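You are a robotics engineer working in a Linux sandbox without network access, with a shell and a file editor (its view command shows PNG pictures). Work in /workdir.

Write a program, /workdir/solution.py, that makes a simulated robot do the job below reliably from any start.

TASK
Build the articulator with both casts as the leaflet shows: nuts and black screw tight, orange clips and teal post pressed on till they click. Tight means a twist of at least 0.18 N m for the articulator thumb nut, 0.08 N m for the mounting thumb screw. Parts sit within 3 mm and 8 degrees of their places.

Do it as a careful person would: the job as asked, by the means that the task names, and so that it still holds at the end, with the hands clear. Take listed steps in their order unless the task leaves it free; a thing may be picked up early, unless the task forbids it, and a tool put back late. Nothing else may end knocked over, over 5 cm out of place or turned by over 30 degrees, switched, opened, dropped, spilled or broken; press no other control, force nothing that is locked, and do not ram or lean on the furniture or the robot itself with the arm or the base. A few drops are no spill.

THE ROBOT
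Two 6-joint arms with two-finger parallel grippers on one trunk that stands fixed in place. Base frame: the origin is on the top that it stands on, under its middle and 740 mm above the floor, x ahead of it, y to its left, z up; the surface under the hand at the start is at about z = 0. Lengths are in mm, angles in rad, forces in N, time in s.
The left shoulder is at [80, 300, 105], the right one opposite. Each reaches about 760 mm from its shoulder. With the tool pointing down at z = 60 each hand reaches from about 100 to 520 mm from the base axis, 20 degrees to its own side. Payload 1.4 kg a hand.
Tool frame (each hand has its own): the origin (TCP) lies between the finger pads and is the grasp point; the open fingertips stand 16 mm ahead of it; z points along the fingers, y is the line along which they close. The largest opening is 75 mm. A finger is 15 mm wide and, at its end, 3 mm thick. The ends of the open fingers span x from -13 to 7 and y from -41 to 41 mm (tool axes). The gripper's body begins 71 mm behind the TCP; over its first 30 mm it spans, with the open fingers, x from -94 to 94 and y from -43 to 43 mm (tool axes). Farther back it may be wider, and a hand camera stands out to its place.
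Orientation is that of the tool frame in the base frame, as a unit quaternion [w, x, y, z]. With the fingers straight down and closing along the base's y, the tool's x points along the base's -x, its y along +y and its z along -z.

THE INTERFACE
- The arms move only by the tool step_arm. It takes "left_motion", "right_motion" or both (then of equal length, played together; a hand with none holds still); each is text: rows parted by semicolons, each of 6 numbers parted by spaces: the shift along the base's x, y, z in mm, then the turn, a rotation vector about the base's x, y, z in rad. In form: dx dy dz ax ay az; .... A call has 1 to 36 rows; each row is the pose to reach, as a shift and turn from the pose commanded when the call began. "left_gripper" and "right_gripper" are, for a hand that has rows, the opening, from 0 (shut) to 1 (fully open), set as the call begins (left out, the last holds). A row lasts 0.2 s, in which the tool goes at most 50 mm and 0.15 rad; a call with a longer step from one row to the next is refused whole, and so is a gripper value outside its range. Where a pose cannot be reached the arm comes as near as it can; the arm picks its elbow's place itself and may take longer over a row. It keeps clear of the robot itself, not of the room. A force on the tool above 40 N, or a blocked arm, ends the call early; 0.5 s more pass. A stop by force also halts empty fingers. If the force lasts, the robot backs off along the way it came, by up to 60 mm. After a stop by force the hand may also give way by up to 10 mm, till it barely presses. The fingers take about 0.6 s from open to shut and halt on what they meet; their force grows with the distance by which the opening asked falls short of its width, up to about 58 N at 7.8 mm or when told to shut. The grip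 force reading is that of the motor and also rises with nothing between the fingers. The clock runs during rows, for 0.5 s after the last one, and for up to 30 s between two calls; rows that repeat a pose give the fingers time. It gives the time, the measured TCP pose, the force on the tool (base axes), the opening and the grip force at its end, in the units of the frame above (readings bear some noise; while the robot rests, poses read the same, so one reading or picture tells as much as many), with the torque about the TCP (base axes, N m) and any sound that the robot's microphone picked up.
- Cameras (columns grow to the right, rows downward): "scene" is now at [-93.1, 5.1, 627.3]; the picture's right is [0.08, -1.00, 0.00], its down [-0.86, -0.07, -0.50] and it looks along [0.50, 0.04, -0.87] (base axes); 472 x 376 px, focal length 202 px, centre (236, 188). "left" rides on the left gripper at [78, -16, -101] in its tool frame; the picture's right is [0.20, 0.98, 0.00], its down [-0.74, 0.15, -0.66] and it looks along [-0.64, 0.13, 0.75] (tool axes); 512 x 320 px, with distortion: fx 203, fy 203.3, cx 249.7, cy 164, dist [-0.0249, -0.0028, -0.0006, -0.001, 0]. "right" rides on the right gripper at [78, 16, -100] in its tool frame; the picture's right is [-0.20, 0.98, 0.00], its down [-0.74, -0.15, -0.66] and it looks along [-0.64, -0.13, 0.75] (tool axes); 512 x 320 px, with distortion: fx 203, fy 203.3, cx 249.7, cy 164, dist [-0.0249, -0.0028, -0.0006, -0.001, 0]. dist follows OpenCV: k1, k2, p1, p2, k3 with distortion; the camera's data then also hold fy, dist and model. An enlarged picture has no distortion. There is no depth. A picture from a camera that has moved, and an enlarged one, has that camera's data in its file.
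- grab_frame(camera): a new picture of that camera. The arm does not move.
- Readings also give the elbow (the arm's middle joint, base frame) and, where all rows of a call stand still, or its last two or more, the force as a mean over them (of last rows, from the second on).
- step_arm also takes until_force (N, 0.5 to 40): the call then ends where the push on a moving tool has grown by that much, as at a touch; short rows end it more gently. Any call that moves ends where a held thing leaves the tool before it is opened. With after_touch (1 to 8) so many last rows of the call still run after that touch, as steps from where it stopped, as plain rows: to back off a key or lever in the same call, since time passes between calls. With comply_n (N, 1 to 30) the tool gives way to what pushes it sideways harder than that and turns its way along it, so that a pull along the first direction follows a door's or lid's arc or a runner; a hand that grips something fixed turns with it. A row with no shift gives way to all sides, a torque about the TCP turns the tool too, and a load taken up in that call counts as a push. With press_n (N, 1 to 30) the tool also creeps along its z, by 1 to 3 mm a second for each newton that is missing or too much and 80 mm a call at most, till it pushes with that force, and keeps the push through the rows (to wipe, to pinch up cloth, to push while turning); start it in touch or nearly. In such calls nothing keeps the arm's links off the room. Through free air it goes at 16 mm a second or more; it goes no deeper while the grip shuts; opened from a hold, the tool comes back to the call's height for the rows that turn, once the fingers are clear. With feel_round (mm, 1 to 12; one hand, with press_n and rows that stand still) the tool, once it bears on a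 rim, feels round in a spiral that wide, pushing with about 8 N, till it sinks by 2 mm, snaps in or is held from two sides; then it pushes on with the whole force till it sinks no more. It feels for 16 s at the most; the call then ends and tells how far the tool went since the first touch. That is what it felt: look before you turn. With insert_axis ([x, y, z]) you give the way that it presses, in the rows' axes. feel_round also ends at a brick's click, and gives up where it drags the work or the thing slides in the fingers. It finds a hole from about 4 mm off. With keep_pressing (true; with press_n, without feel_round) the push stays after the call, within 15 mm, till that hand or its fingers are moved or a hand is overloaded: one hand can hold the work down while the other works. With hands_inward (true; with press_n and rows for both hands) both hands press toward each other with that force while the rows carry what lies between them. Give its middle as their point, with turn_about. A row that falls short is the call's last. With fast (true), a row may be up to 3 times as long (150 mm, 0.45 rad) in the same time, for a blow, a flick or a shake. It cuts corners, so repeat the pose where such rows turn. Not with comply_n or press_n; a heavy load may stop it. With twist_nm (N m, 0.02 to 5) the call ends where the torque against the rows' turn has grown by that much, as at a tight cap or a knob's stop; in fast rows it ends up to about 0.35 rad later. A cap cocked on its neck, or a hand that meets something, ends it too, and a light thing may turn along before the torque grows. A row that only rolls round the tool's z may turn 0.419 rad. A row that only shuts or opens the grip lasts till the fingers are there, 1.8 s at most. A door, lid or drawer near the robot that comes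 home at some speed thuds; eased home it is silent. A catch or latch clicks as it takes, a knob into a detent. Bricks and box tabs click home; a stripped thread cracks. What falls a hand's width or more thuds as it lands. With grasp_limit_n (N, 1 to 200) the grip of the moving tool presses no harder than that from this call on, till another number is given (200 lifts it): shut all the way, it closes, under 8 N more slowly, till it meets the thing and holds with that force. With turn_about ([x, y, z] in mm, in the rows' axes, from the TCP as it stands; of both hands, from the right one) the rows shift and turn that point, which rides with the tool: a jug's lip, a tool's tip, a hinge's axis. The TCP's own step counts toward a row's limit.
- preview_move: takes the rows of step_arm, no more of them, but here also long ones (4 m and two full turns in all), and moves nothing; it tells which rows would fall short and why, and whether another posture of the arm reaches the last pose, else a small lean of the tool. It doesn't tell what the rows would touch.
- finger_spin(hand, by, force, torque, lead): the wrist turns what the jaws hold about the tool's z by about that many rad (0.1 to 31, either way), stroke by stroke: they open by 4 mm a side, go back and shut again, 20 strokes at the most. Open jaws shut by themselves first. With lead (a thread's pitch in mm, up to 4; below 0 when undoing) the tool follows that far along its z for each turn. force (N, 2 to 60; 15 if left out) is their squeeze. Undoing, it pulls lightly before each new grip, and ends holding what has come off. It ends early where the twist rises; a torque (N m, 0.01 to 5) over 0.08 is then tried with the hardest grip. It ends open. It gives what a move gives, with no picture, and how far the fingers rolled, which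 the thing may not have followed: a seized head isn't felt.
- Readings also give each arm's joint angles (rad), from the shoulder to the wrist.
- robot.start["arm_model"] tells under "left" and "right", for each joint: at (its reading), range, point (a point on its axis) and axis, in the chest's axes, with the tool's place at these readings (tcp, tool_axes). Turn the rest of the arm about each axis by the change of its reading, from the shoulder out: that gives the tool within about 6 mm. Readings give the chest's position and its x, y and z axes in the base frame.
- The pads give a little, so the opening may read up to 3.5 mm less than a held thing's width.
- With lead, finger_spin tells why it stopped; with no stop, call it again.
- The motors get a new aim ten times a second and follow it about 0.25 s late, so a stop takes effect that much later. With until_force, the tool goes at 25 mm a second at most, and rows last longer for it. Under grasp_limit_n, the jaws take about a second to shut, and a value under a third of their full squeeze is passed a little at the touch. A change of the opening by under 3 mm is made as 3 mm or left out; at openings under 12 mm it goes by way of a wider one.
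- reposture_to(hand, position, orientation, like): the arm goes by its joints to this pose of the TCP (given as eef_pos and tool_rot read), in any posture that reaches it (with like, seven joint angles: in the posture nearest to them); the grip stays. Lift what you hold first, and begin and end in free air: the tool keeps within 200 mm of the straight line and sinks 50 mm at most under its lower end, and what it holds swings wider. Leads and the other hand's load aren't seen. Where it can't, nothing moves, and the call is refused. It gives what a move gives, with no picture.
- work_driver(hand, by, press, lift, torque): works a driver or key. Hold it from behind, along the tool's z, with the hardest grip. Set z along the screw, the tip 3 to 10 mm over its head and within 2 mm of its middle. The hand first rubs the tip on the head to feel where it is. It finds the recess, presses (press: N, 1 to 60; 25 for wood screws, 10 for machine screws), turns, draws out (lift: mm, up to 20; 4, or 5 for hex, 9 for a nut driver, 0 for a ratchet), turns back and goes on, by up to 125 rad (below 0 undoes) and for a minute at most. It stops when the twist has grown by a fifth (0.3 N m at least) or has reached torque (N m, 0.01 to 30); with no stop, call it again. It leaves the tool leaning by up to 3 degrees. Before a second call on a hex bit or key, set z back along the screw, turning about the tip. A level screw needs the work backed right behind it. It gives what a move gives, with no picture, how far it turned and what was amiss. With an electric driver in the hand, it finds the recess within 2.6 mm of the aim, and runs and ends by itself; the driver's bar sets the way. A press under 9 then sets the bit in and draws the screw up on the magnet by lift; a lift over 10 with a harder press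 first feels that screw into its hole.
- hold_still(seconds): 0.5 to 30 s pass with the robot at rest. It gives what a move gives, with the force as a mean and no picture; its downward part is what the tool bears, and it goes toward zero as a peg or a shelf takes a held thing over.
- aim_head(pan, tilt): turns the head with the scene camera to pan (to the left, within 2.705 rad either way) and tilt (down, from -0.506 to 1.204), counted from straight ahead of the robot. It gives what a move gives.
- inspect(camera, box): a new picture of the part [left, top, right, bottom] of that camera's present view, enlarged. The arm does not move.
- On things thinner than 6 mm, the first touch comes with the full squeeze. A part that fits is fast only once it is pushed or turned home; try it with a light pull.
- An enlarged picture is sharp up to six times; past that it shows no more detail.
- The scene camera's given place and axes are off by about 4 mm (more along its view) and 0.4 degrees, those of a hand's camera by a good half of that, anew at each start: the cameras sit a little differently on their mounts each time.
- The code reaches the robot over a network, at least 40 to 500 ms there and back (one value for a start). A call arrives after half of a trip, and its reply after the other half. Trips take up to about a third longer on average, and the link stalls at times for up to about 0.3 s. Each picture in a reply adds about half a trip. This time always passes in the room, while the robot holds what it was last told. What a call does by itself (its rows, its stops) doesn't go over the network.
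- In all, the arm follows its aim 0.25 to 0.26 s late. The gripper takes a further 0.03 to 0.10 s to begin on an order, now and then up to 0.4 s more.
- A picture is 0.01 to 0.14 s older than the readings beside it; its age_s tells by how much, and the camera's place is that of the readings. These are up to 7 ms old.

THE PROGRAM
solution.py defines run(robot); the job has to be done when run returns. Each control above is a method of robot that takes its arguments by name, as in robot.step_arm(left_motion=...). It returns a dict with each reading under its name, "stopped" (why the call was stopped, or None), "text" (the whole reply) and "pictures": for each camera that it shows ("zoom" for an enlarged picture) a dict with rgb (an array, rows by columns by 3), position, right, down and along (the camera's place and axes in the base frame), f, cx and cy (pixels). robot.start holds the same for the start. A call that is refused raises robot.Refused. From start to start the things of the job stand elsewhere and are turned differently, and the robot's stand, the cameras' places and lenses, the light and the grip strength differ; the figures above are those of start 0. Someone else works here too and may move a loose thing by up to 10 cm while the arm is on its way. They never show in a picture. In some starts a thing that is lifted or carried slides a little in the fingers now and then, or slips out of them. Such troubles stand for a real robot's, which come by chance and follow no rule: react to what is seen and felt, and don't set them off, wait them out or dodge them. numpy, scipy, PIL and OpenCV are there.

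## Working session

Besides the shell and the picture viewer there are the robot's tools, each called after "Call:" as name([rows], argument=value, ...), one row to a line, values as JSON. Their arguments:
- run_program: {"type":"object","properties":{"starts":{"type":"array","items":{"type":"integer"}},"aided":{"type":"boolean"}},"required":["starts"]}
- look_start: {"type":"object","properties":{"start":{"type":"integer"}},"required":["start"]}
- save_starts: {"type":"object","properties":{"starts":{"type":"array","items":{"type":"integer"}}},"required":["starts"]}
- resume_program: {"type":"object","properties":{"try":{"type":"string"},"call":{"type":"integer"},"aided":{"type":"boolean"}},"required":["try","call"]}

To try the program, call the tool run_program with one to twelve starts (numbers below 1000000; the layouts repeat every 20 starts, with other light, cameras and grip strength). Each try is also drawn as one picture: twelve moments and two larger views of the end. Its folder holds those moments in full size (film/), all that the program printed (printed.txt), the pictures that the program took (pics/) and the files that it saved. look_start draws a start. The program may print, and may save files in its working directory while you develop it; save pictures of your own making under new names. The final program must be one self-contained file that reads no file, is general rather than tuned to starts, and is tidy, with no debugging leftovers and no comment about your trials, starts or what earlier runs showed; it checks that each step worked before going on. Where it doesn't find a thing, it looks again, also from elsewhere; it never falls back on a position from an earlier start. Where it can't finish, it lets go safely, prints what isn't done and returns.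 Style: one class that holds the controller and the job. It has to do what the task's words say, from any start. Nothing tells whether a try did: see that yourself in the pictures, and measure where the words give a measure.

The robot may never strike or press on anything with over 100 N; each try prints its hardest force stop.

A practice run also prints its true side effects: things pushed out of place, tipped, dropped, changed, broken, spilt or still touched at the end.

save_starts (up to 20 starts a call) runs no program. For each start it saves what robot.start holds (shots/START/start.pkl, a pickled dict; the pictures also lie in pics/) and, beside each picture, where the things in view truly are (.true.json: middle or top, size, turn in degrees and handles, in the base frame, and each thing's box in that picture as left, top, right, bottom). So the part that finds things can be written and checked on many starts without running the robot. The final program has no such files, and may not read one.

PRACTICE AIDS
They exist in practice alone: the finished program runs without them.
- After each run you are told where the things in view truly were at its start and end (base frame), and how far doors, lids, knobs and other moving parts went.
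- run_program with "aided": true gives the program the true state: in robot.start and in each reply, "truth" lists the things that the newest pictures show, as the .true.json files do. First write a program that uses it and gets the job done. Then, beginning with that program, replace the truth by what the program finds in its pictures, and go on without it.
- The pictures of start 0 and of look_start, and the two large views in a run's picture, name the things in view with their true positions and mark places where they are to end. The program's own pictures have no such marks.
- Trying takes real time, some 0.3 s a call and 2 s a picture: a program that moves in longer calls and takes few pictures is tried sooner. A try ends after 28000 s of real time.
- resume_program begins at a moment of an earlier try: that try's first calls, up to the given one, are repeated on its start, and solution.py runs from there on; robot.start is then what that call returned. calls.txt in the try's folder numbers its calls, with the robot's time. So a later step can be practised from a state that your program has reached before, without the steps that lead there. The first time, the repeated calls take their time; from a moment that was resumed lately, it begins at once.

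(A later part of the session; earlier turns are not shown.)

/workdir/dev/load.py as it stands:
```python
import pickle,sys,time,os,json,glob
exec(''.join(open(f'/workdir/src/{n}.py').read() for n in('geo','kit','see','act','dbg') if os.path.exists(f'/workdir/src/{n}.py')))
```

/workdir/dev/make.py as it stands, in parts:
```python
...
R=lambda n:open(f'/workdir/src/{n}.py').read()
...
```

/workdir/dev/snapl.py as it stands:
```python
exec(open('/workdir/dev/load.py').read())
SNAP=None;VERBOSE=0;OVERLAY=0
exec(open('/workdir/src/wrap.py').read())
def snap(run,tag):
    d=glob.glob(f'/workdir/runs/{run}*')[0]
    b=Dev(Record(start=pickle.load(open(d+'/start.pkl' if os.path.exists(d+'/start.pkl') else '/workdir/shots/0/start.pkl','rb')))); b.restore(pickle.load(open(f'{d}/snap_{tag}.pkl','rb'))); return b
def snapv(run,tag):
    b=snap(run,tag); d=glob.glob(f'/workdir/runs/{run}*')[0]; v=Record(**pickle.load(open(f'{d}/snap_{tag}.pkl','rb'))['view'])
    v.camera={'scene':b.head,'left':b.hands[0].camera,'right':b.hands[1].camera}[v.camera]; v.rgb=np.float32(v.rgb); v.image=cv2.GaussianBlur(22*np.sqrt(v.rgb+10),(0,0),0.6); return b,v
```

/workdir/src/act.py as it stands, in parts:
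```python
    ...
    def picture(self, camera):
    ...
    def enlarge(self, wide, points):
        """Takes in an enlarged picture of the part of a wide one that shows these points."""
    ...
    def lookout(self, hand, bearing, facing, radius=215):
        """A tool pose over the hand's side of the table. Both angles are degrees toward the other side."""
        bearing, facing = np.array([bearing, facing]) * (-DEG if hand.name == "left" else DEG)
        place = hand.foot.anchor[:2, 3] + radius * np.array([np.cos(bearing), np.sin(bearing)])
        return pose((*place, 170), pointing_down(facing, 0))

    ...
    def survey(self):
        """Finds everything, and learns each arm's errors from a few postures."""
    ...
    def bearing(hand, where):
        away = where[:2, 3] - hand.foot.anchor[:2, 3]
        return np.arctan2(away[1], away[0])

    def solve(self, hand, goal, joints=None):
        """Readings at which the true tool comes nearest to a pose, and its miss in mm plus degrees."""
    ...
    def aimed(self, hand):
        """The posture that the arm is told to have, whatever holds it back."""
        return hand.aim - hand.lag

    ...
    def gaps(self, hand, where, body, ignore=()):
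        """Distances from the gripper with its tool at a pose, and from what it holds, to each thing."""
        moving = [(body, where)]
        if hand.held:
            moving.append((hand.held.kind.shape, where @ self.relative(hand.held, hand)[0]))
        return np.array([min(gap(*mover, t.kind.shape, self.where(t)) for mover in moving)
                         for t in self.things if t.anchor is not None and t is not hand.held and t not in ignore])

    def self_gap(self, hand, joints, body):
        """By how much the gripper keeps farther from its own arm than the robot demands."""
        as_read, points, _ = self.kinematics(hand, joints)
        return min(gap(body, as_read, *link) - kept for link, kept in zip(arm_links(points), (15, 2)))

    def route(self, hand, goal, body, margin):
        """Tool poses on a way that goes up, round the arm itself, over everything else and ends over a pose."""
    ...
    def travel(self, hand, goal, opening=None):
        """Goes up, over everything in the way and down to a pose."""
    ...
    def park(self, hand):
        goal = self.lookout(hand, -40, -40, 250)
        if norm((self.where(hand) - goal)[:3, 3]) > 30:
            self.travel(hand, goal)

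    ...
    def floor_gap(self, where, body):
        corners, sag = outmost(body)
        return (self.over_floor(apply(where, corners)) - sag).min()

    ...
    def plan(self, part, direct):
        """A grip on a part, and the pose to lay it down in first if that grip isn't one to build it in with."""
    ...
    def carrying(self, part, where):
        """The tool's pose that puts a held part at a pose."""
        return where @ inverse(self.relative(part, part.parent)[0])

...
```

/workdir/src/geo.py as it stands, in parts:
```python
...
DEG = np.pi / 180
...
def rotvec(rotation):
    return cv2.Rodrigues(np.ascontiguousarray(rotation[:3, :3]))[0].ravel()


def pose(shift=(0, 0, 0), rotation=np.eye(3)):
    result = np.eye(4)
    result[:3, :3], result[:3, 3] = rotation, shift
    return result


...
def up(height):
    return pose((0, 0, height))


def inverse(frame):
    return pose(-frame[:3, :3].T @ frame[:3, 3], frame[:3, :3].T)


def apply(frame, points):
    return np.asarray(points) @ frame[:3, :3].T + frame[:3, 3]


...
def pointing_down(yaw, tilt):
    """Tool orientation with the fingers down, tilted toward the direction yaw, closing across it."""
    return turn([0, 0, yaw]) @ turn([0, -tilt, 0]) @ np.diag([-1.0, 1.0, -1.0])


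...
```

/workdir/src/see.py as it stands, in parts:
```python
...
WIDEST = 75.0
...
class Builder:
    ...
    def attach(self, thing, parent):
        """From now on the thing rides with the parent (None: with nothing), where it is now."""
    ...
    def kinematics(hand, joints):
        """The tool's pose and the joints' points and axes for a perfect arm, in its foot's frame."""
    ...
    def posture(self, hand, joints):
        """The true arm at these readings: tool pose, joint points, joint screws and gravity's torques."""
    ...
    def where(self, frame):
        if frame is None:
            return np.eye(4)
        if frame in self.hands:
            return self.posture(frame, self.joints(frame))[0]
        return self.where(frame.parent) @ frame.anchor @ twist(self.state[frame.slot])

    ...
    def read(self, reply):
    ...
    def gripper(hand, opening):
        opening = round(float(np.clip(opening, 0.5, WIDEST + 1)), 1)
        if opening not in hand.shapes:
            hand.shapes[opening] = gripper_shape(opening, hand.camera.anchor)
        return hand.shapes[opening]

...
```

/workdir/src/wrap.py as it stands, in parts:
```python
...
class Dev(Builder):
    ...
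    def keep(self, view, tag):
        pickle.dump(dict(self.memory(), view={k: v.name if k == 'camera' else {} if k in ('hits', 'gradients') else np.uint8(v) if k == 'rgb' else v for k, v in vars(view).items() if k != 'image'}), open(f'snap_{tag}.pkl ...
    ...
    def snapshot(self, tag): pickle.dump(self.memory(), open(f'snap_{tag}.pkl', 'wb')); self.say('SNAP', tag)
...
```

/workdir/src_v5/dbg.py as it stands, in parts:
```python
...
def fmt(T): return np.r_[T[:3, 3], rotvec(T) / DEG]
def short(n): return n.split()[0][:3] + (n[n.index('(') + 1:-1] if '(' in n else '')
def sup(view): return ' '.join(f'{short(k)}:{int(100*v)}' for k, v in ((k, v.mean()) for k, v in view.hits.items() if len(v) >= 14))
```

Call:
run_program(starts=[0,1,2,3], aided=true)

```text
start 0: the program ran to its end; ended at 325 s after 135 calls; force stops 0; side effects: none; picture: runs/030_start0/film.png
truly, at the start (base frame, mm): column sleeve middle [286.0, 215.0, 39.0], turned -90.0 degrees; column sleeve middle [286.0, 265.0, 39.0], turned -90.0 degrees; hinge bridge middle [233.0, 315.0, 26.0], turned 0.0 degrees; pin table middle [266.0, -395.0, 14.0], turned -90.0 degrees; lower mounting plate middle [186.0, -220.0, 16.0], turned -90.0 degrees; lower study cast middle [184.0, -310.0, 22.0], turned -90.0 degrees; upper study cast middle [270.0, -315.0, 25.0], turned -90.0 degrees; upper mounting plate middle [274.0, -225.0, 14.0], turned -90.0 degrees; upper arm middle [236.0, 385.0, 23.0], turned -90.0 degrees; incisal pin middle [191.0, 460.0, 56.0], turned -90.0 degrees; articulator thumb nut middle [344.0, -240.0, 16.0], turned -90.0 degrees; hinge clip middle [231.0, 210.0, 15.0], turned -90.0 degrees; articulator thumb nut middle [344.0, -305.0, 16.0],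 turned -90.0 degrees; hinge clip middle [231.0, 262.0, 15.0], turned -90.0 degrees; rest post middle [176.0, 230.0, 22.0], turned -90.0 degrees; articulator leaflet middle [519.0, -239.0, 133.0], turned -93.0 degrees
truly, at the end (base frame, mm): column sleeve middle [286.0, 215.0, 39.0], turned -90.0 degrees; column sleeve middle [286.0, 265.0, 39.0], turned -89.0 degrees; hinge bridge middle [233.0, 315.0, 26.0], turned 0.0 degrees; pin table middle [332.0, -374.0, 14.0], turned -80.0 degrees; lower mounting plate middle [186.0, -220.0, 16.0], turned -90.0 degrees; lower study cast middle [184.0, -310.0, 22.0], turned -90.0 degrees; wax bite middle [182.0, -398.0, 13.0], turned -90.0 degrees; upper study cast middle [270.0, -315.0, 25.0], turned -90.0 degrees; upper mounting plate middle [274.0, -225.0, 14.0], turned -90.0 degrees; upper arm middle [236.0, 385.0, 23.0], turned -90.0 degrees; articulator thumb nut middle [344.0, -240.0, 16.0], turned -90.0 degrees; hinge clip middle [196.0, 190.0, 15.0], turned 141.0 degrees; articulator thumb nut middle [344.0, -305.0, 16.0], turned -90.0 degrees; hinge clip middle [196.0, 270.0, 15.0], turned -12.0 degrees; mounting thumb screw middle [236.0, 460.0, 32.0], turned -90.0 degrees; rest post middle [231.0, 229.0, 22.0], turned 157.0 degrees
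                                                                                                                                                                                                                                                                                                                                                                                                                                                                                                                                                                                                                                                                                                                                                                                                                                                                                                                                                                                                                                                                                                                                                                                                                                                                                                                                                                                                                                                                                                                                                                                                                                                                                                                                                                                                                                                                                                                                                                                                                                                                                                                                                                                                                                                                                                                                                                                                                                                                                                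                                                          
real clock 05:06:09
real time 272 cpu 38

start 1: the program ran to its end; ended at 559 s after 238 calls; force stops 0; side effects: none; picture: runs/030_start1/film.png
truly, at the start (base frame, mm): column sleeve middle [286.0, 215.0, 39.0], turned -90.0 degrees; column sleeve middle [286.0, 265.0, 39.0], turned -90.0 degrees; hinge bridge middle [233.0, 315.0, 26.0], turned 0.0 degrees; pin table middle [266.0, -395.0, 14.0], turned -90.0 degrees; lower mounting plate middle [186.0, -220.0, 16.0], turned -90.0 degrees; lower study cast middle [184.0, -310.0, 22.0], turned -90.0 degrees; upper study cast middle [270.0, -315.0, 25.0], turned -90.0 degrees; upper mounting plate middle [274.0, -225.0, 14.0], turned -90.0 degrees; upper arm middle [236.0, 385.0, 23.0], turned -90.0 degrees; incisal pin middle [191.0, 460.0, 56.0], turned -90.0 degrees; articulator thumb nut middle [344.0, -240.0, 16.0], turned -90.0 degrees; hinge clip middle [231.0, 210.0, 15.0], turned -90.0 degrees; articulator thumb nut middle [344.0, -305.0, 16.0], turned -90.0 degrees; hinge clip middle [231.0, 262.0, 15.0], turned -90.0 degrees; jaw leaflet middle [551.0, 255.0, 133.0], turned -90.0 degrees; articulator leaflet middle [546.0, -225.0, 133.0], turned -82.0 degrees
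truly, at the end (base frame, mm): column sleeve middle [286.0, 215.0, 39.0], turned -90.0 degrees; column sleeve middle [336.0, 268.0, 39.0], turned 38.0 degrees; hinge bridge middle [233.0, 315.0, 26.0], turned 0.0 degrees; pin table middle [230.0, -131.0, 14.0], turned -107.0 degrees; lower mounting plate middle [186.0, -220.0, 16.0], turned -90.0 degrees; lower study cast middle [184.0, -310.0, 22.0], turned -90.0 degrees; wax bite middle [182.0, -398.0, 13.0], turned -90.0 degrees; upper study cast middle [270.0, -315.0, 25.0], turned -90.0 degrees; upper mounting plate middle [274.0, -225.0, 14.0], turned -90.0 degrees; upper arm middle [236.0, 385.0, 23.0], turned -90.0 degrees; incisal pin middle [191.0, 460.0, 56.0], turned -90.0 degrees; articulator thumb nut middle [344.0, -240.0, 16.0], turned -90.0 degrees; hinge clip middle [183.0, 226.0, 15.0], turned -89.0 degrees; articulator thumb nut middle [337.0, -330.0, 16.0], turned -82.0 degrees; hinge clip middle [231.0, 262.0, 15.0], turned -90.0 degrees; mounting thumb screw middle [236.0, 460.0, 32.0], turned -90.0 degrees
                                                                                                                                                                                                                                                                                                                                                                                                                                                                                                                                                                                                                                                                                                                                                                                                                                                                                                                                                                                                                                                                                                                                                                                                                                                                                                                                                  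                                                                                                                                                                                                                                                                                                                                                                                                                                                                                                                                                                                                                                                                                                                                                                                                                                                                                                                                                                                                                                                                                                                                                                                                        
real clock 05:09:32
real time 474 cpu 85

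start 2: the program ran to its end; ended at 498 s after 182 calls; force stops 0; side effects: none; picture: runs/030_start2/film.png
truly, at the start (base frame, mm): column sleeve middle [286.0, 215.0, 39.0], turned -90.0 degrees; column sleeve middle [286.0, 265.0, 39.0], turned -90.0 degrees; hinge bridge middle [233.0, 315.0, 26.0], turned 0.0 degrees; pin table middle [266.0, -395.0, 14.0], turned -90.0 degrees; lower mounting plate middle [186.0, -220.0, 16.0], turned -90.0 degrees; lower study cast middle [184.0, -310.0, 22.0], turned -90.0 degrees; upper study cast middle [270.0, -315.0, 25.0], turned -90.0 degrees; upper mounting plate middle [274.0, -225.0, 14.0], turned -90.0 degrees; upper arm middle [236.0, 385.0, 23.0], turned -90.0 degrees; incisal pin middle [191.0, 460.0, 56.0], turned -90.0 degrees; articulator thumb nut middle [344.0, -240.0, 16.0], turned -90.0 degrees; hinge clip middle [231.0, 210.0, 15.0], turned -90.0 degrees; articulator thumb nut middle [344.0, -305.0, 16.0], turned -90.0 degrees; hinge clip middle [231.0, 262.0, 15.0], turned -90.0 degrees; rest post middle [176.0, 230.0, 22.0], turned -90.0 degrees; jaw leaflet middle [551.0, 255.0, 133.0], turned -90.0 degrees
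truly, at the end (base frame, mm): column sleeve middle [337.0, 271.0, 39.0], turned -173.0 degrees; column sleeve middle [286.0, 265.0, 39.0], turned -90.0 degrees; hinge bridge middle [300.0, 316.0, 26.0], turned 0.0 degrees; pin table middle [336.0, -372.0, 14.0], turned 15.0 degrees; lower mounting plate middle [186.0, -220.0, 16.0], turned -90.0 degrees; lower study cast middle [184.0, -310.0, 22.0], turned -90.0 degrees; wax bite middle [230.0, -131.0, 13.0], turned -43.0 degrees; upper study cast middle [270.0, -315.0, 25.0], turned -90.0 degrees; upper mounting plate middle [274.0, -225.0, 14.0], turned -90.0 degrees; upper arm middle [236.0, 385.0, 23.0], turned -90.0 degrees; articulator thumb nut middle [344.0, -240.0, 16.0], turned -90.0 degrees; hinge clip middle [196.0, 189.0, 15.0], turned -38.0 degrees; articulator thumb nut middle [344.0, -305.0, 16.0], turned -90.0 degrees; hinge clip middle [231.0, 262.0, 15.0], turned -90.0 degrees; mounting thumb screw middle [236.0, 460.0, 32.0], turned -90.0 degrees; rest post middle [176.0, 230.0, 22.0], turned -90.0 degrees
                                                                                                                                                                                                                                                                                                                                                                                                                                                                                                                                                                                                                                                                                                                                                                                                                                                                                                                                                                                                                                                                                                                                                                                                                                                                                                                                                    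                                                                                                                                                                                                                                                                                                                                                                                                                                                                                                                                                                                                                                                                                                                                                                                                                                                                                                                                                                                                                                                                                                                                                                                                      
real clock 05:08:17
real time 400 cpu 56

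start 3: the program ran to its end; ended at 1235 s after 423 calls; force stops 0; side effects: none; picture: runs/030_start3/film.png
truly, at the start (base frame, mm): column sleeve middle [286.0, 215.0, 39.0], turned -90.0 degrees; column sleeve middle [286.0, 265.0, 39.0], turned -90.0 degrees; hinge bridge middle [233.0, 315.0, 26.0], turned 0.0 degrees; pin table middle [266.0, -395.0, 14.0], turned -90.0 degrees; lower mounting plate middle [186.0, -220.0, 16.0], turned -90.0 degrees; lower study cast middle [184.0, -310.0, 22.0], turned -90.0 degrees; upper study cast middle [270.0, -315.0, 25.0], turned -90.0 degrees; upper mounting plate middle [274.0, -225.0, 14.0], turned -90.0 degrees; upper arm middle [236.0, 385.0, 23.0], turned -90.0 degrees; incisal pin middle [191.0, 460.0, 56.0], turned -90.0 degrees; articulator thumb nut middle [344.0, -240.0, 16.0], turned -90.0 degrees; hinge clip middle [231.0, 210.0, 15.0], turned -90.0 degrees; articulator thumb nut middle [344.0, -305.0, 16.0], turned -90.0 degrees; hinge clip middle [231.0, 262.0, 15.0], turned -90.0 degrees; rest post middle [176.0, 230.0, 22.0], turned -90.0 degrees; jaw leaflet middle [551.0, 255.0, 133.0], turned -90.0 degrees
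truly, at the end (base frame, mm): column sleeve middle [286.0, 215.0, 39.0], turned -90.0 degrees; column sleeve middle [336.0, 270.0, 39.0], turned -172.0 degrees; hinge bridge middle [233.0, 315.0, 26.0], turned 0.0 degrees; pin table middle [230.0, -131.0, 14.0], turned 75.0 degrees; lower mounting plate middle [199.0, -300.0, 16.0], turned -72.0 degrees; lower study cast middle [167.0, -344.0, 22.0], turned -146.0 degrees; wax bite middle [182.0, -398.0, 13.0], turned -90.0 degrees; upper study cast middle [270.0, -316.0, 25.0], turned -88.0 degrees; upper mounting plate middle [254.0, -202.0, 14.0], turned -74.0 degrees; upper arm middle [236.0, 385.0, 23.0], turned -90.0 degrees; incisal pin middle [191.0, 460.0, 56.0], turned -90.0 degrees; articulator thumb nut middle [344.0, -240.0, 16.0], turned -90.0 degrees; hinge clip middle [336.0, -371.0, 15.0], turned 166.0 degrees; articulator thumb nut middle [344.0, -305.0, 16.0], turned -90.0 degrees; hinge clip middle [231.0, 262.0, 15.0], turned -90.0 degrees; mounting thumb screw middle [236.0, 460.0, 32.0], turned -90.0 degrees
                                                                                                                                                                                                                                                                                                                                                                                                                                                                                                                                                                                                                                                                                                                                                                                                                                                                                                                                                                                                                                                                                                                                                                                                                                                                                                                                                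                                                                                                                                                                                                                                                                                                                                                                                                                                                                                                                                                                                                                                                                                                                                                                                                                                                                                                                                                                                                                                                                                                                                                                                                         
real clock 05:16:32
real time 895 cpu 145
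```

```bash
cd /workdir && for s in 0 1 2 3; do echo == $s; grep -h "TUMBLED\|examined\|RECOGN\|TURNOVER\|RECOVERED\|TROUBLE\|stopped\|grasp False\|Trace\|Error\|ASIDE\|reach" runs/030_start$s/printed.txt | sed 's/\.0//g; s/ [0-9]*s\]/]/' | cut -c1-150 | awk '/examined/{printf " %s", substr($0,index($0,"examined")+9,70); next} {printf "\n%s",$0}'; done
```

```text
== 0

[57] TUMBLED clip (13) [196.  -9.  60.]
[68] RECOGNISE clip (13) 3 [205.  -4.] score 0.72 share 0.97 [220.   3.  15.] lean 3 True [([231, 210, 15], 0), ([220, 1, 15], 0)]
[81] RECOVERED clip (13) [([231, 210, 15], 0), ([220, 1, 15], 0)] lean 1
[102] TROUBLE clip (14) no tumble
[102] PUT ASIDE clip (14) 14
[124] TROUBLE post (15) no tumble
[124] PUT ASIDE post (15) 13.5== 1

[50] TUMBLED sleeve (2) [201. -12.  60.]
[61] RECOGNISE sleeve (2) 3 [218.  -5.] score 0.73 share 0.99 [212.  -9.  18.] lean 89 True [([286, 215, 39], 0), ([208, -7, 18], 90)]
[63] TURNOVER sleeve (2) cost 6 right w 19 lean 89 -> 180 tilts 51 40 to [ 271. -132.] 6s
[107] RECOGNISE sleeve (2) 3 [ 271. -132.] score 0.64 share 0.99 [ 270. -133.   39.] lean 0 True [([286, 215, 39], 0), ([265, -130, 39], 0)]
[120] RECOVERED sleeve (2) [([286, 215, 39], 0), ([265, -131, 40], 0)] lean 0
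[145] TUMBLED thumb nut (5) [ 340. -333.   68.]
[156] RECOGNISE thumb nut (5) 3 [ 340. -326.] score 0.60 share 0.87 [ 345. -325.   21.] lean 90 True [([344, -240, 16], 0), ([341, -322, 21], 90)]
[158] TURNOVER thumb nut (5) cost 9 right w 28 lean 90 -> 0 tilts 40 50 to [201. -92.] 3s
[188] RECOVERED thumb nut (5) [([344, -240, 16], 0), ([197, -92, 16], 0)] lean 0
[208] TROUBLE pin table (7) no tumble
[208] PUT ASIDE pin table (7) 30.9
[228] TROUBLE post (15) no tumble
[228] PUT ASIDE post (15) 13.8== 2

[47] TROUBLE sleeve (1) no tumble
[47] PUT ASIDE sleeve (1) 18.4
[71] TUMBLED pin table (7) [ 334. -364.   60.]
[82] RECOGNISE pin table (7) 3 [ 336. -357.] score 0.75 share 0.98 [ 337. -358.   24.] lean 91 True [([339, -364, 24], 90)]
[94] RECOVERED pin table (7) [([339, -364, 24], 90)] lean 90
[118] TUMBLED wax bite (9) [229. -84.  68.]
[128] RECOGNISE wax bite (9) 3 [238. -91.] score 0.64 share 0.97 [293. -98.  13.] lean 1
[138] RECOGNISE wax bite (9) 3 [293. -98.] score 0.62 share 0.98 [293. -99.  13.] lean 1 True [([295, -105, 13], 0)]
[151] RECOVERED wax bite (9) [([295, -105, 13], 0)] lean 1
[172] TROUBLE clip (13) no tumble
[172] PUT ASIDE clip (13) 14== 3

[47] TROUBLE sleeve (2) no tumble
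[47] PUT ASIDE sleeve (2) 18.4
[71] step_arm {'right hand out of reach, approached as far as the arm can': "row 7 (row 7: the arm would meet the robot's body; short by 4 mm and 035 
[72] step_arm {'right hand out of reach, approached as far as the arm can': "row 2 (row 2: the arm would meet the robot's body; short by 5 mm and 052 
[73] step_arm {'right hand out of reach, approached as far as the arm can': "row 2 (row 2: the arm would meet the robot's body; short by 5 mm and 035 
[73] TROUBLE pin table (7) the right arm was stopped on its way
[73] PUT ASIDE pin table (7) 31
[97] TUMBLED clip (13) [196. -10.  60.]
[110] RECOGNISE clip (13) 3 [206.  -7.] score 0.64 share 0.70 [182. -17.  14.] lean 178
[120] RECOGNISE clip (13) 3 [182. -17.] score 0.66 share 0.69 [182. -18.  14.] lean 179
[130] RECOGNISE clip (13) 3 [182. -18.] score 0.66 share 0.69 [182. -18.  14.] lean 179 False [([181, -19, 15], 180), ([231, 262, 15], 0)]
[169] RECOGNISE clip (13) 3 [184 -16] score 0.66 share 0.71 [182. -18.  14.] lean 179 True [([181, -19, 15], 180), ([231, 262, 15], 0)]
[171] TURNOVER clip (13) cost 46 right w 15 lean 177 -> 90 tilts 45 45 to [191. -47.] 2s
[175] step_arm {'right hand out of reach, approached as far as the arm can': "row 4 (row 4: the arm would meet the robot's body; short by 6 mm and 0 r
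[201] RECOGNISE clip (13) 3 [183. -18.] score 0.66 share 0.67 [182. -18.  15.] lean 178
[211] RECOGNISE clip (13) 3 [182. -18.] score 0.66 share 0.68 [182. -18.  14.] lean 179
[221] RECOGNISE clip (13) 3 [182. -18.] score 0.66 share 0.67 [182. -18.  14.] lean 179 False [([181, -19, 15], 180), ([231, 262, 15], 0)]
[261] RECOGNISE clip (13) 3 [176 -20] score 0.66 share 0.66 [182. -18.  14.] lean 179
[271] RECOGNISE clip (13) 3 [182. -18.] score 0.66 share 0.71 [182. -18.  14.] lean 180 True [([181, -19, 15], 180), ([231, 262, 15], 0)]
[273] TURNOVER clip (13) cost 47 right w 28 lean 177 -> 90 tilts 47 40 to [191. -47.] 2s
[302] RECOGNISE clip (13) 3 [196. -50.] score 0.71 share 0.94 [195. -50.  15.] lean 90 True [([195, -50, 16], 90), ([231, 262, 15], 0)]
[304] TURNOVER clip (13) cost 9 right w 28 lean 92 -> 0 tilts 42 50 to [ 337. -370.] 3s
[334] RECOVERED clip (13) [([336, -370, 15], 0), ([231, 262, 15], 0)] lean 1
[360] TUMBLED post (15) [196. -10.  60.]
[373] RECOGNISE post (15) 3 [206.  -5.] score 0.53 share 0.97 [202.  -6.  16.] lean 90 True []
[375] TURNOVER post (15) cost 2 right w 15 lean 91 -> 0 tilts 51 40 to [196. -90.] 3s
[379] step_arm {'right hand out of reach, approached as far as the arm can': "row 2 (row 2: the arm would meet the robot's body; short by 7 mm and 0 r
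[391] RECOGNISE post (15) 3 [202.  -7.] score 0.58 share 0.99 [202.  -7.  16.] lean 91 True []
[393] TURNOVER post (15) cost 8 left w 15 lean 92 -> 0 tilts 42 50 to [196. -10.] 3s
[408] step_arm {'left hand out of reach, approached as far as the arm can': "row 2 (row 2: the arm would meet the robot's body; short by 1 mm and 07 r
[410] step_arm {'left hand out of reach, approached as far as the arm can': "row 2 (row 2: the arm would meet the robot's body; short by 0 mm and 052 
[412] step_arm {'stopped': 'stopped in row 29 (left hand): the arm was blocked; the commanded pose is now the measured one', 'stops so far': 1}
[412] TROUBLE post (15) the left arm was stopped on its way
[412] PUT ASIDE post (15) 13.9
```

```bash
cd /workdir && grep -h "^\[\(6[0-9]\|7[0-9]\|8[0-9]\|40[0-9]\|41[0-9]\) " runs/030_start3/printed.txt | cut -c1-260; ls runs/030_start3 | head -20 | tr '\n' ' '; cat dev/prev*.py 2>/dev/null | head -30
```

```text
[68 172s] grasp True 31.0 tool miss [-0.27  0.13 -1.72] at [ 266.4 -395.9    8.    -0.5    0.1   -0.4]
[71 186s] step_arm {'right hand out of reach, approached as far as the arm can': "row 7 (row 7: the arm would meet the robot's body; short by 4.0 mm and 0.035 rad)"}
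[72 187s] step_arm {'right hand out of reach, approached as far as the arm can': "row 2 (row 2: the arm would meet the robot's body; short by 5.0 mm and 0.052 rad)"}
[73 188s] step_arm {'right hand out of reach, approached as far as the arm can': "row 2 (row 2: the arm would meet the robot's body; short by 5.0 mm and 0.035 rad)"}
[73 188s] TROUBLE pin table (7) the right arm was stopped on its way
[73 188s] SNAP t6
[73 188s] SNAP end
[73 188s] PUT ASIDE pin table (7) 31.0
[83 217s] grip clip (13) left yaw 0 tilt 15 cost 0.7 0.0s take 
[405 1172s] grasp True 13.9 tool miss [ 0.79 -0.36 -0.21] at [ 214.5   -1.1   15.6  114.9   19.3 -109.6]
[408 1185s] step_arm {'left hand out of reach, approached as far as the arm can': "row 2 (row 2: the arm would meet the robot's body; short by 1.0 mm and 0.07 rad)"}
[410 1187s] step_arm {'left hand out of reach, approached as far as the arm can': "row 2 (row 2: the arm would meet the robot's body; short by 0.0 mm and 0.052 rad)"}
[412 1205s] step_arm {'stopped': 'stopped in row 29 (left hand): the arm was blocked; the commanded pose is now the measured one', 'stops so far': 1}
[412 1205s] TROUBLE post (15) the left arm was stopped on its way
[412 1205s] SNAP t14
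[412 1205s] SNAP end
[412 1205s] PUT ASIDE post (15) 13.9
[413 1208s] step_arm {'stops so far': 1}
[414 1216s] step_arm {'stops so far': 1}
[415 1217s] step_arm {'stops so far': 1}
[416 1217s]   pic l 203  [ 0.1 -0.2 -0.2 -0.  -0.1  0. ] mat:92 bas:67 hol:62 sle1:72 bri3:77 upp12:49 cli14:100 pos15:100 inc16:80 thu17:57  inhand [ 0.2  0.   0.   0.1 -0.1 -0. ]
[418 1222s] step_arm {'stops so far': 1}
[419 1224s] step_arm {'stops so far': 1}
calls.txt film film.png ov_0036.jpg ov_0114.jpg ov_0124.jpg ov_0163.jpg ov_0173.jpg ov_0197.jpg ov_0208.jpg ov_0215.jpg ov_0255.jpg ov_0265.jpg ov_0303.jpg ov_0318.jpg ov_0322.jpg ov_0387.jpg ov_0416.jpg pics printed.txt 
```

View /workdir/runs/030_start3/film.png

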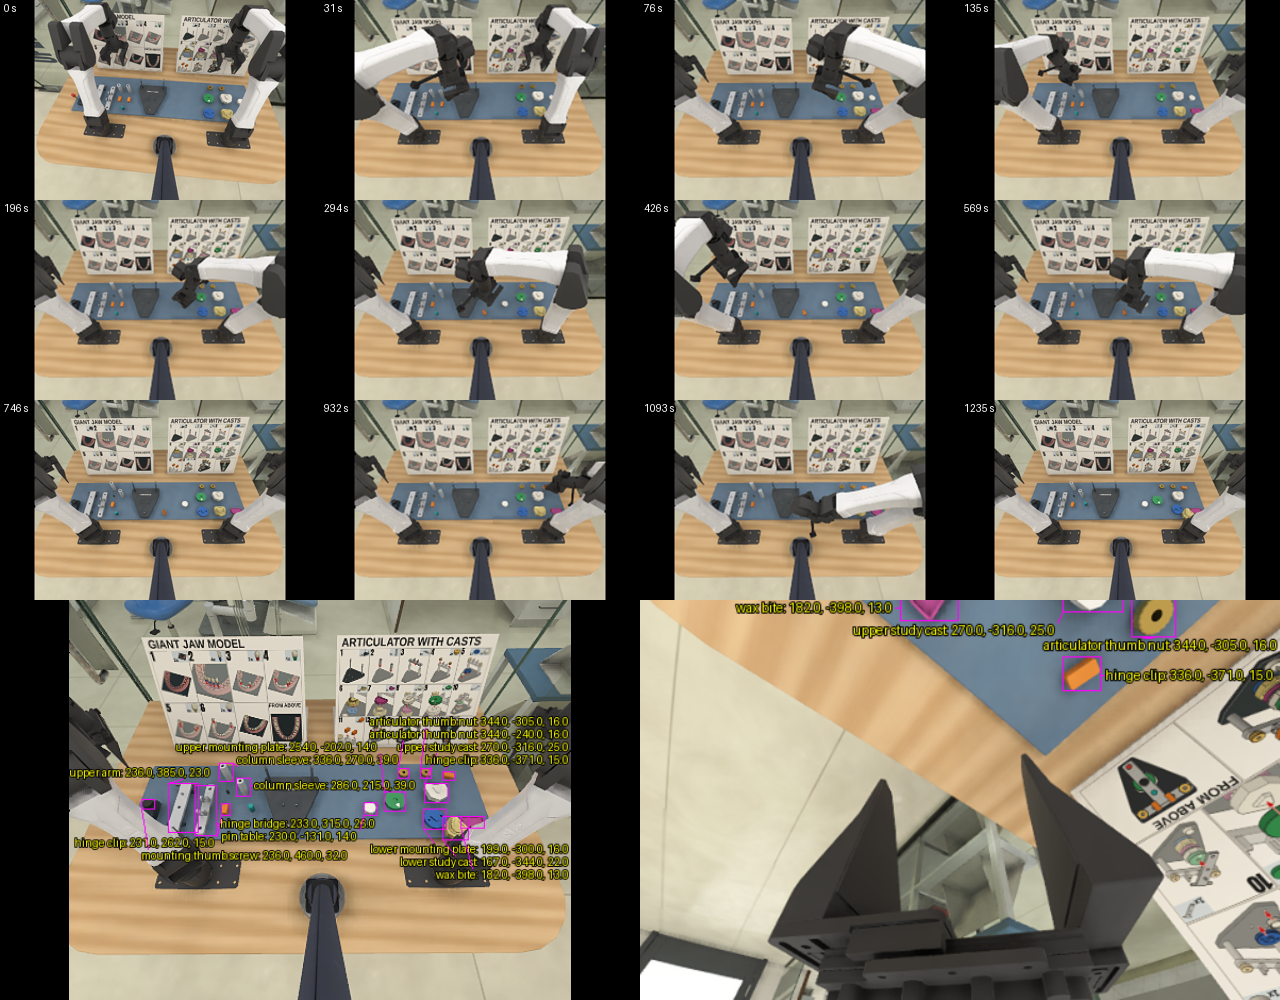

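```bash
cd /workdir && awk -F'[][ ]' '$2>=270 && $2<=335' runs/030_start3/printed.txt | cut -c1-230; sed -n '303,318p' runs/030_start3/calls.txt | tr '\n' ';'; ls runs/030_start3/pics | sed -n '1,3p'; ls runs/030_start3/pics | wc -l; ls runs/030_start3/snap_z3[01]* runs/030_start3/snap_z2[7-9]* | tr '\n' ' '
```

```text
[271 813s] RECOGNISE clip (13) 3 [182. -18.] score 0.66 share 0.71 [182. -18.  14.] lean 180
[273 813s]   examined True [([181.0, -19.0, 15.0], 180), ([231.0, 262.0, 15.0], 0)]
[273 813s] no grip clip (13) 0.0s
[273 813s] no grip clip (13) 0.0s
[273 813s] grip clip (13) left yaw 0 tilt 15 cost 1.4 0.3s  seat
[273 813s] changeover inf None
[273 813s] TURNOVER clip (13) cost 47 right w 28 lean 177 -> 90 tilts 47 40 to [191. -47.] 2s
[284 846s] grasp True 27.2 tool miss [ 0.22 -0.56  1.41] at [181.1 -17.   20.7 -34.1 176.1  -2.4]
[292 868s] SEARCH clip (13)
[302 893s] RECOGNISE clip (13) 3 [196. -50.] score 0.71 share 0.94 [195. -50.  15.] lean 90
[303 893s]   pic r 203  [-0.1 -0.  -0.1 -0.   0.  -0. ] mat:99 bas:50 thu4:64 thu5:58 low6:74 upp11:100 cli13:64 rig:100  
[304 893s]   examined True [([195.0, -50.0, 16.0], 90), ([231.0, 262.0, 15.0], 0)]
[304 893s] no grip clip (13) 0.0s
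[304 893s] no grip clip (13) 0.0s
[304 893s] grip clip (13) left yaw -179 tilt 15 cost 1.4 0.3s  seat
[304 893s] changeover inf None
[304 893s] TURNOVER clip (13) cost 9 right w 28 lean 92 -> 0 tilts 42 50 to [ 337. -370.] 3s
[314 921s] grasp True 26.7 tool miss [ 0.51  8.26 -0.32] at [187.8 -47.   15.7  86.4  50.   47.3]
[318 934s]   pic r 203  [-0.9  0.1  0.4  0.   0.2 -0.2] mat:100 bas:41 sle1:92 bri3:61 thu4:86 upp10:89 upp11:41 cli13:100  inhand [-0.  -0.1 -0.1  1.3 -0.  -0.1]
[322 939s]   pic r 203  [-0.3 -0.  -0.4  0.  -0.  -0.1] mat:93 bas:50 bri3:75 thu4:95 upp10:77 upp11:88 cli13:96 rig:100  
[323 939s] grip clip (13) right yaw -42 tilt 25 cost 5.4 0.2s take seat
[334 961s] grasp True 14.0 tool miss [-1.24 -0.12 -0.04] at [ 337.1 -370.2    8.     0.7   -0.4  133.7]
[334 961s] RECOVERED clip (13) [([336.0, -370.0, 15.0], 0), ([231.0, 262.0, 15.0], 0)] lean 1
303 899.4 s grab_frame;304 900.1 s inspect;305 911.3 s step_arm;306 911.7 s grab_frame;307 912.4 s inspect;308 915.0 s step_arm;309 915.3 s grab_frame;310 916.0 s inspect;311 917.7 s step_arm;312 920.6 s step_arm;313 921.0 s grab_frame;314 921.6 s inspect;315 923.9 s step_arm;316 932.0 s step_arm;317 933.5 s step_arm;318 933.8 s grab_frame;000_left.json
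000_left.png
000_right.json
442
runs/030_start3/snap_z271_65.pkl runs/030_start3/snap_z296_66.pkl runs/030_start3/snap_z299_67.pkl runs/030_start3/snap_z302_68.pkl 
```

```bash
cd /workdir && python3 - <<'E'
import cv2,glob,numpy as np
fs=[f for n in (303,306,309,313) for f in glob.glob(f'runs/030_start3/pics/{n}_*.png')]+['runs/030_start3/ov_0318.jpg','runs/030_start3/ov_0387.jpg']
print(fs)
ims=[cv2.resize(cv2.imread(f),(512,320)) for f in fs]
cv2.imwrite('/tmp/m.png',np.vstack([np.hstack(ims[:3]),np.hstack(ims[3:6])]))
E
```

```text
['runs/030_start3/pics/303_zoom.png', 'runs/030_start3/pics/306_zoom.png', 'runs/030_start3/pics/313_right.png', 'runs/030_start3/ov_0318.jpg', 'runs/030_start3/ov_0387.jpg']Traceback (most recent call last):
  File "<stdin>", line 5, in <module>
    return _nx.concatenate(arrs, 0, dtype=dtype, casting=casting)
           ~~~~~~~~~~~~~~~^^^^^^^^^^^^^^^^^^^^^^^^^^^^^^^^^^^^^^^
ValueError: all the input array dimensions except for the concatenation axis must match exactly, but along dimension 1, the array at index 0 has size 1536 and the array at index 1 has size 1024
```

View /tmp/m.png

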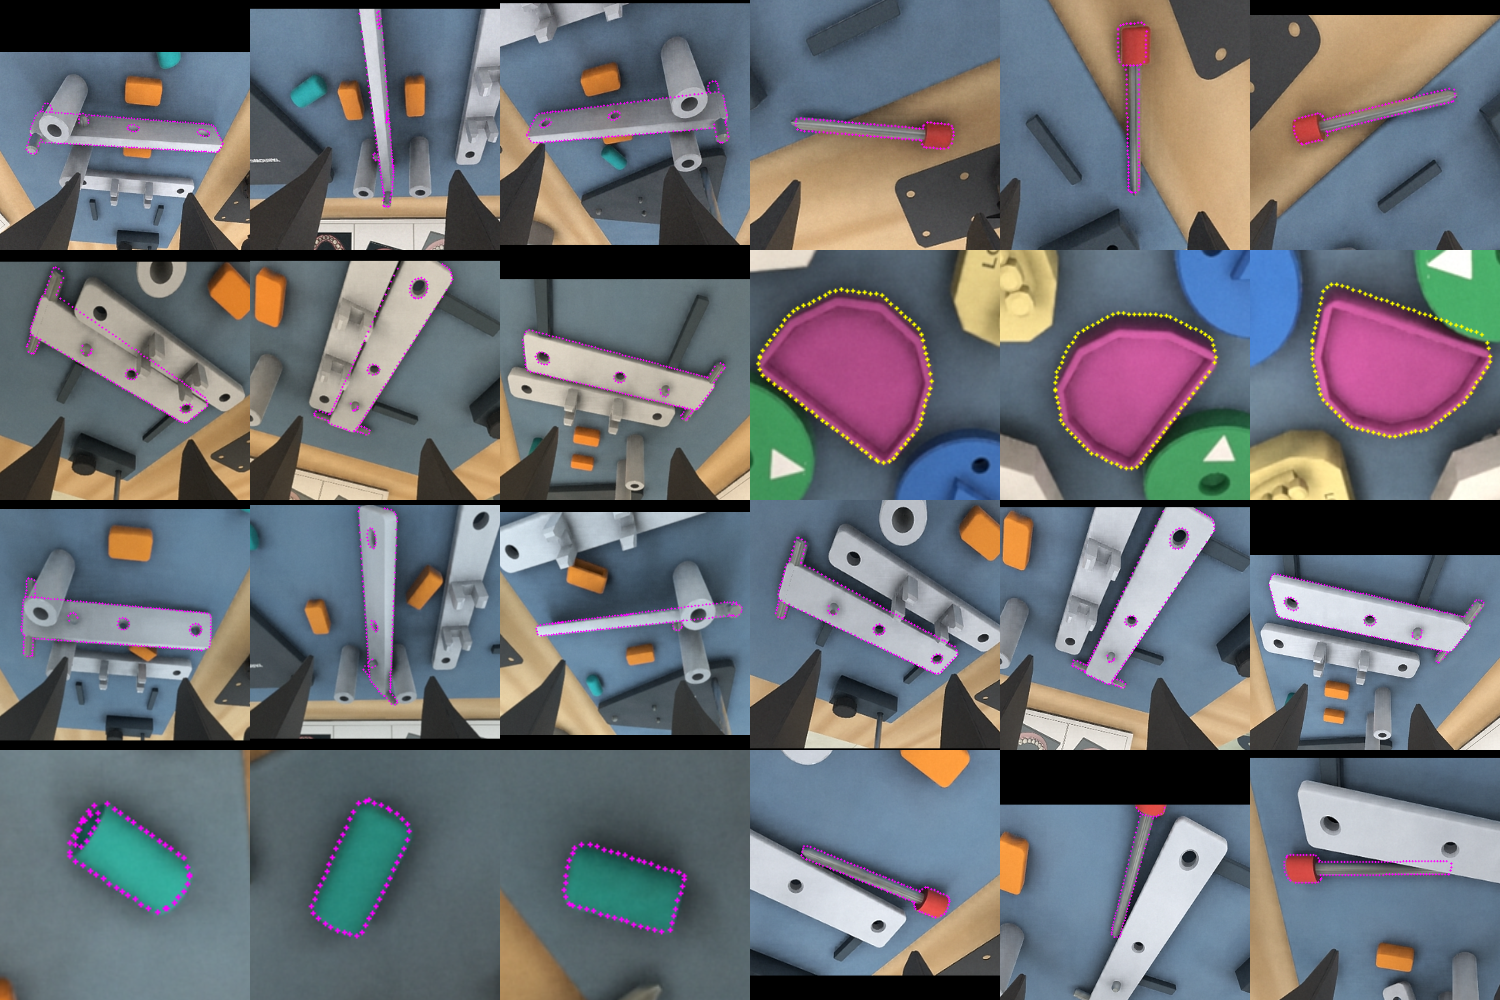

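```bash
cd /workdir && cat > /tmp/r.py <<'E'
exec(open('/workdir/dev/snapl.py').read())
os.chdir('/tmp')
b,v=snapv('030_start3','v303'); part=b.parts[12]
print(fmt(b.where(part)),[ (short(t.name),t.known,b.where(t)[:2,3].round()) for t in b.parts[3:11]])
g,spot=b.plan(part,False); h=g.hand; T=b.where(part)@g.tool
print(fmt(T), 'floor',b.floor_gap(T,b.gripper(h,46)), np.sort(b.gaps(h,T,b.gripper(h,46),(part,b.mat)))[:3], 'joints',b.solve(h,T)[0], b.solve(h,spot@g.tool)[0], 'tilt',g.tilt)
print('cam',(T@h.camera.anchor)[:3,3],'arm pts',b.posture(h,b.solve(h,T)[0])[1].round())
h.joints=b.solve(h,T)[0]; h.aim=h.joints+h.lag; h.held=part; h.width=27; b.attach(part,h); body=b.gripper(h,27)
goal=b.carrying(part,up(12)@spot); st=b.route(h,goal,body,12); j=b.aimed(h)
for w in st:
    j,m=b.solve(h,w,j); W,P=b.posture(h,j)[:2]
    print(w[:3,3].round(),round(m,1),j.round(2),round(b.gaps(h,W,body).min()),round(b.floor_gap(W,body)),P[2:,2].round())
E
python3 /tmp/r.py
```

```text
[189.06 -46.67  15.04  80.62  48.3   49.64] [('thu4', True, array([ 345., -305.])), ('thu5', True, array([ 345., -240.])), ('low6', True, array([ 187., -220.])), ('pin7', False, array([ 231., -131.])), ('low8', True, array([ 187., -310.])), ('wax9', True, array([ 187., -398.])), ('upp10', True, array([ 273., -315.])), ('upp11', True, array([ 275., -225.]))]
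[303 0s] no grip clip (13) 0.0s
[303 0s] no grip clip (13) 0.0s
[303 0s] grip clip (13) left yaw -180 tilt 15 cost 1.4 0.3s  seat
[303 0s] changeover inf None
[303 0s] TURNOVER clip (13) cost 9 right w 28 lean 90 -> 0 tilts 40 50 to [ 337. -370.] 2s
[ 203.28  -54.19   26.4   -32.6  -136.89  -13.23] floor 1.1993623175119215 [ 2.88 50.   50.  ] joints [0.61 0.45 1.98 1.04 0.94 0.97] [-0.67 -0.02  2.35  0.64  0.71 -1.41] tilt 50
cam [215.4  -43.88 153.35] arm pts [[  72. -299.   60.]
 [  88. -287.  102.]
 [ 180. -221.  340.]
 [ 349. -104.  194.]
 [ 358.  -99.  111.]
 [ 308. -109.   98.]]
[203. -54.  66.] 0.0 [0.61 0.37 1.91 1.19 0.94 0.97] 36 41 [348. 234. 151. 138.]
[209. -68.  66.] 0.0 [0.55 0.33 1.96 1.16 0.94 0.87] 31 40 [352. 235. 152. 139.]
[214. -81.  66.] 0.0 [0.5  0.3  2.   1.13 0.93 0.77] 27 39 [354. 237. 154. 140.]
[219. -95.  66.] 0.0 [0.44 0.27 2.03 1.11 0.92 0.66] 23 38 [356. 238. 156. 141.]
[ 224. -108.   66.] 0.0 [0.39 0.24 2.06 1.1  0.91 0.56] 20 37 [358. 240. 158. 142.]
[ 229. -122.   66.] 0.0 [0.33 0.21 2.09 1.08 0.9  0.45] 20 36 [360. 242. 160. 144.]
[ 235. -135.   66.] 0.0 [0.27 0.19 2.11 1.07 0.89 0.35] 17 35 [361. 245. 163. 146.]
[ 240. -149.   66.] 0.0 [0.21 0.16 2.13 1.06 0.88 0.24] 19 35 [363. 247. 166. 149.]
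[ 245. -162.   66.] 0.0 [0.15 0.14 2.14 1.06 0.87 0.13] 22 35 [363. 250. 169. 152.]
[ 250. -175.   66.] 0.0 [0.09 0.12 2.15 1.05 0.87 0.02] 27 35 [364. 253. 173. 155.]
[ 256. -189.   66.] 0.0 [ 0.03  0.09  2.16  1.05  0.86 -0.09] 23 35 [365. 257. 176. 158.]
[ 261. -202.   66.] 0.0 [-0.03  0.08  2.17  1.05  0.85 -0.19] 18 35 [365. 260. 180. 161.]
[ 266. -216.   66.] 0.0 [-0.09  0.06  2.17  1.05  0.84 -0.3 ] 17 35 [365. 263. 183. 164.]
[ 271. -229.   72.] 0.0 [-0.15  0.03  2.16  1.07  0.83 -0.41] 22 41 [366. 272. 193. 173.]
[ 276. -243.   72.] 0.0 [-0.21  0.02  2.16  1.07  0.82 -0.51] 19 41 [366. 275. 196. 176.]
[ 282. -256.   78.] 0.0 [-0.26 -0.01  2.15  1.09  0.81 -0.62] 25 47 [366. 284. 205. 185.]
[ 287. -270.   84.] 0.0 [-0.32 -0.03  2.13  1.11  0.79 -0.72] 21 54 [365. 293. 215. 194.]
[ 292. -283.   84.] 0.0 [-0.37 -0.04  2.13  1.1   0.78 -0.82] 17 54 [365. 295. 218. 197.]
[ 297. -297.   84.] 0.0 [-0.42 -0.05  2.14  1.09  0.77 -0.91] 21 55 [365. 297. 220. 199.]
[ 303. -310.   78.] 0.0 [-0.47 -0.06  2.16  1.05  0.76 -1.  ] 21 50 [365. 293. 217. 194.]
[ 308. -324.   72.] 0.0 [-0.51 -0.06  2.18  1.    0.75 -1.09] 21 45 [365. 288. 213. 190.]
[ 313. -337.   66.] 0.0 [-0.56 -0.06  2.21  0.95  0.74 -1.18] 17 40 [365. 282. 209. 185.]
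[ 318. -351.   66.] 0.0 [-0.6  -0.07  2.22  0.92  0.73 -1.26] 18 41 [365. 282. 210. 185.]
[ 324. -364.   66.] 0.0 [-0.63 -0.09  2.23  0.88  0.72 -1.33] 19 43 [364. 282. 211. 185.]
[ 329. -378.   66.] 0.0 [-0.67 -0.1   2.24  0.83  0.71 -1.4 ] 31 44 [364. 281. 212. 184.]
```

```bash
cd /workdir && cat > src/x_body.py <<'E'

def experiment(b):
    rng = np.random.default_rng(int(b.robot.start['pictures']['scene']['rgb'].sum()))
    b.survey(); L, R = b.hands; out = []
    b.travel(R, pose((250, -120, 130), pointing_down(90 * DEG, 50 * DEG)), WIDEST)
    for k, (yaw, w) in enumerate(((0, 30), (-90, 30), (-150, 75))):
        b.travel(L, pose((250 - 40 * (yaw == 0), 150, 100), pointing_down(yaw * DEG, 0)), w)
        b.keep(b.picture(R.camera), f'g{k}')
        b.keep(b.enlarge(b.picture(b.head), apply(b.where(L), L.body.points)), f'h{k}')
    b.park(R); b.park(L)
    for hand in b.hands:
        b.travel(hand, b.lookout(hand, 25, 25, 280), 30); n = 0
        while n < 260:
            p = np.array([rng.uniform(90, 300), rng.uniform(-130, 130) if n % 3 else hand.foot.anchor[1, 3] + rng.uniform(-150, 150), rng.uniform(0, 45) if n % 4 else rng.uniform(45, 150)])
            T = pose(p, pointing_down(b.bearing(hand, pose(p)) + rng.uniform(-115, 115) * DEG, rng.uniform(-60, 60) * DEG))
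            j, miss = b.solve(hand, T)
            if miss > .3 or b.self_gap(hand, j, hand.body) < 5 or b.floor_gap(T, hand.body) < -25: continue
            n += 1
            origin = b.kinematics(hand, hand.aim)[0]; W = b.kinematics(hand, j)[0]
            row = np.r_[W[:3, 3] - origin[:3, 3], rotvec(W @ inverse(origin))]
            first = row + np.r_[50, 0, 70, 0, 0, 0]
            r = b.robot.preview_move(**{hand.name + '_motion': '; '.join(' '.join(f'{v:.4f}' for v in w) for w in (first, row))}); b.n += 1
            out.append((hand.name, hand.width, j, r['text']))
        b.park(hand)
    pickle.dump(out, open('previews.pkl', 'wb')); b.snapshot('end')
E
python3 dev/make.py --exp x_body
```

```text
(no output)
```

Call:
run_program(starts=[3])

```text
start 3: the program ran to its end; ended at 378 s after 582 calls; force stops 0; side effects: none; picture: runs/031_start3/film.png
truly, at the start (base frame, mm): column sleeve middle [286.0, 215.0, 39.0], turned -90.0 degrees; column sleeve middle [286.0, 265.0, 39.0], turned -90.0 degrees; hinge bridge middle [233.0, 315.0, 26.0], turned 0.0 degrees; pin table middle [266.0, -395.0, 14.0], turned -90.0 degrees; lower mounting plate middle [186.0, -220.0, 16.0], turned -90.0 degrees; lower study cast middle [184.0, -310.0, 22.0], turned -90.0 degrees; upper study cast middle [270.0, -315.0, 25.0], turned -90.0 degrees; upper mounting plate middle [274.0, -225.0, 14.0], turned -90.0 degrees; upper arm middle [236.0, 385.0, 23.0], turned -90.0 degrees; incisal pin middle [191.0, 460.0, 56.0], turned -90.0 degrees; articulator thumb nut middle [344.0, -240.0, 16.0], turned -90.0 degrees; hinge clip middle [231.0, 210.0, 15.0], turned -90.0 degrees; articulator thumb nut middle [344.0, -305.0, 16.0],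 turned -90.0 degrees; hinge clip middle [231.0, 262.0, 15.0], turned -90.0 degrees; rest post middle [176.0, 230.0, 22.0], turned -90.0 degrees; jaw leaflet middle [551.0, 255.0, 133.0], turned -90.0 degrees
truly, at the end (base frame, mm): column sleeve middle [286.0, 215.0, 39.0], turned -90.0 degrees; column sleeve middle [286.0, 265.0, 39.0], turned -90.0 degrees; hinge bridge middle [233.0, 315.0, 26.0], turned 0.0 degrees; pin table middle [266.0, -395.0, 14.0], turned -90.0 degrees; lower mounting plate middle [186.0, -220.0, 16.0], turned -90.0 degrees; lower study cast middle [184.0, -310.0, 22.0], turned -90.0 degrees; wax bite middle [182.0, -398.0, 13.0], turned -90.0 degrees; upper study cast middle [270.0, -315.0, 25.0], turned -90.0 degrees; upper mounting plate middle [274.0, -225.0, 14.0], turned -90.0 degrees; upper arm middle [236.0, 385.0, 23.0], turned -90.0 degrees; incisal pin middle [191.0, 460.0, 56.0], turned -90.0 degrees; articulator thumb nut middle [344.0, -240.0, 16.0], turned -90.0 degrees; hinge clip middle [231.0, 210.0, 15.0], turned -90.0 degrees; articulator thumb nut middle [344.0, -305.0, 16.0], turned -90.0 degrees; hinge clip middle [231.0, 262.0, 15.0], turned -90.0 degrees; mounting thumb screw middle [236.0, 460.0, 32.0], turned -90.0 degrees
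[36 97s]   pic r 411  [ 0.  -0.1 -0.3 -0.  -0.   0. ] mat:100 pin7:100 low8:100 wax9:54 upp10:100 rig:100  
[582 378s] SNAP end
real clock 05:22:36
real time 212 cpu 24
```

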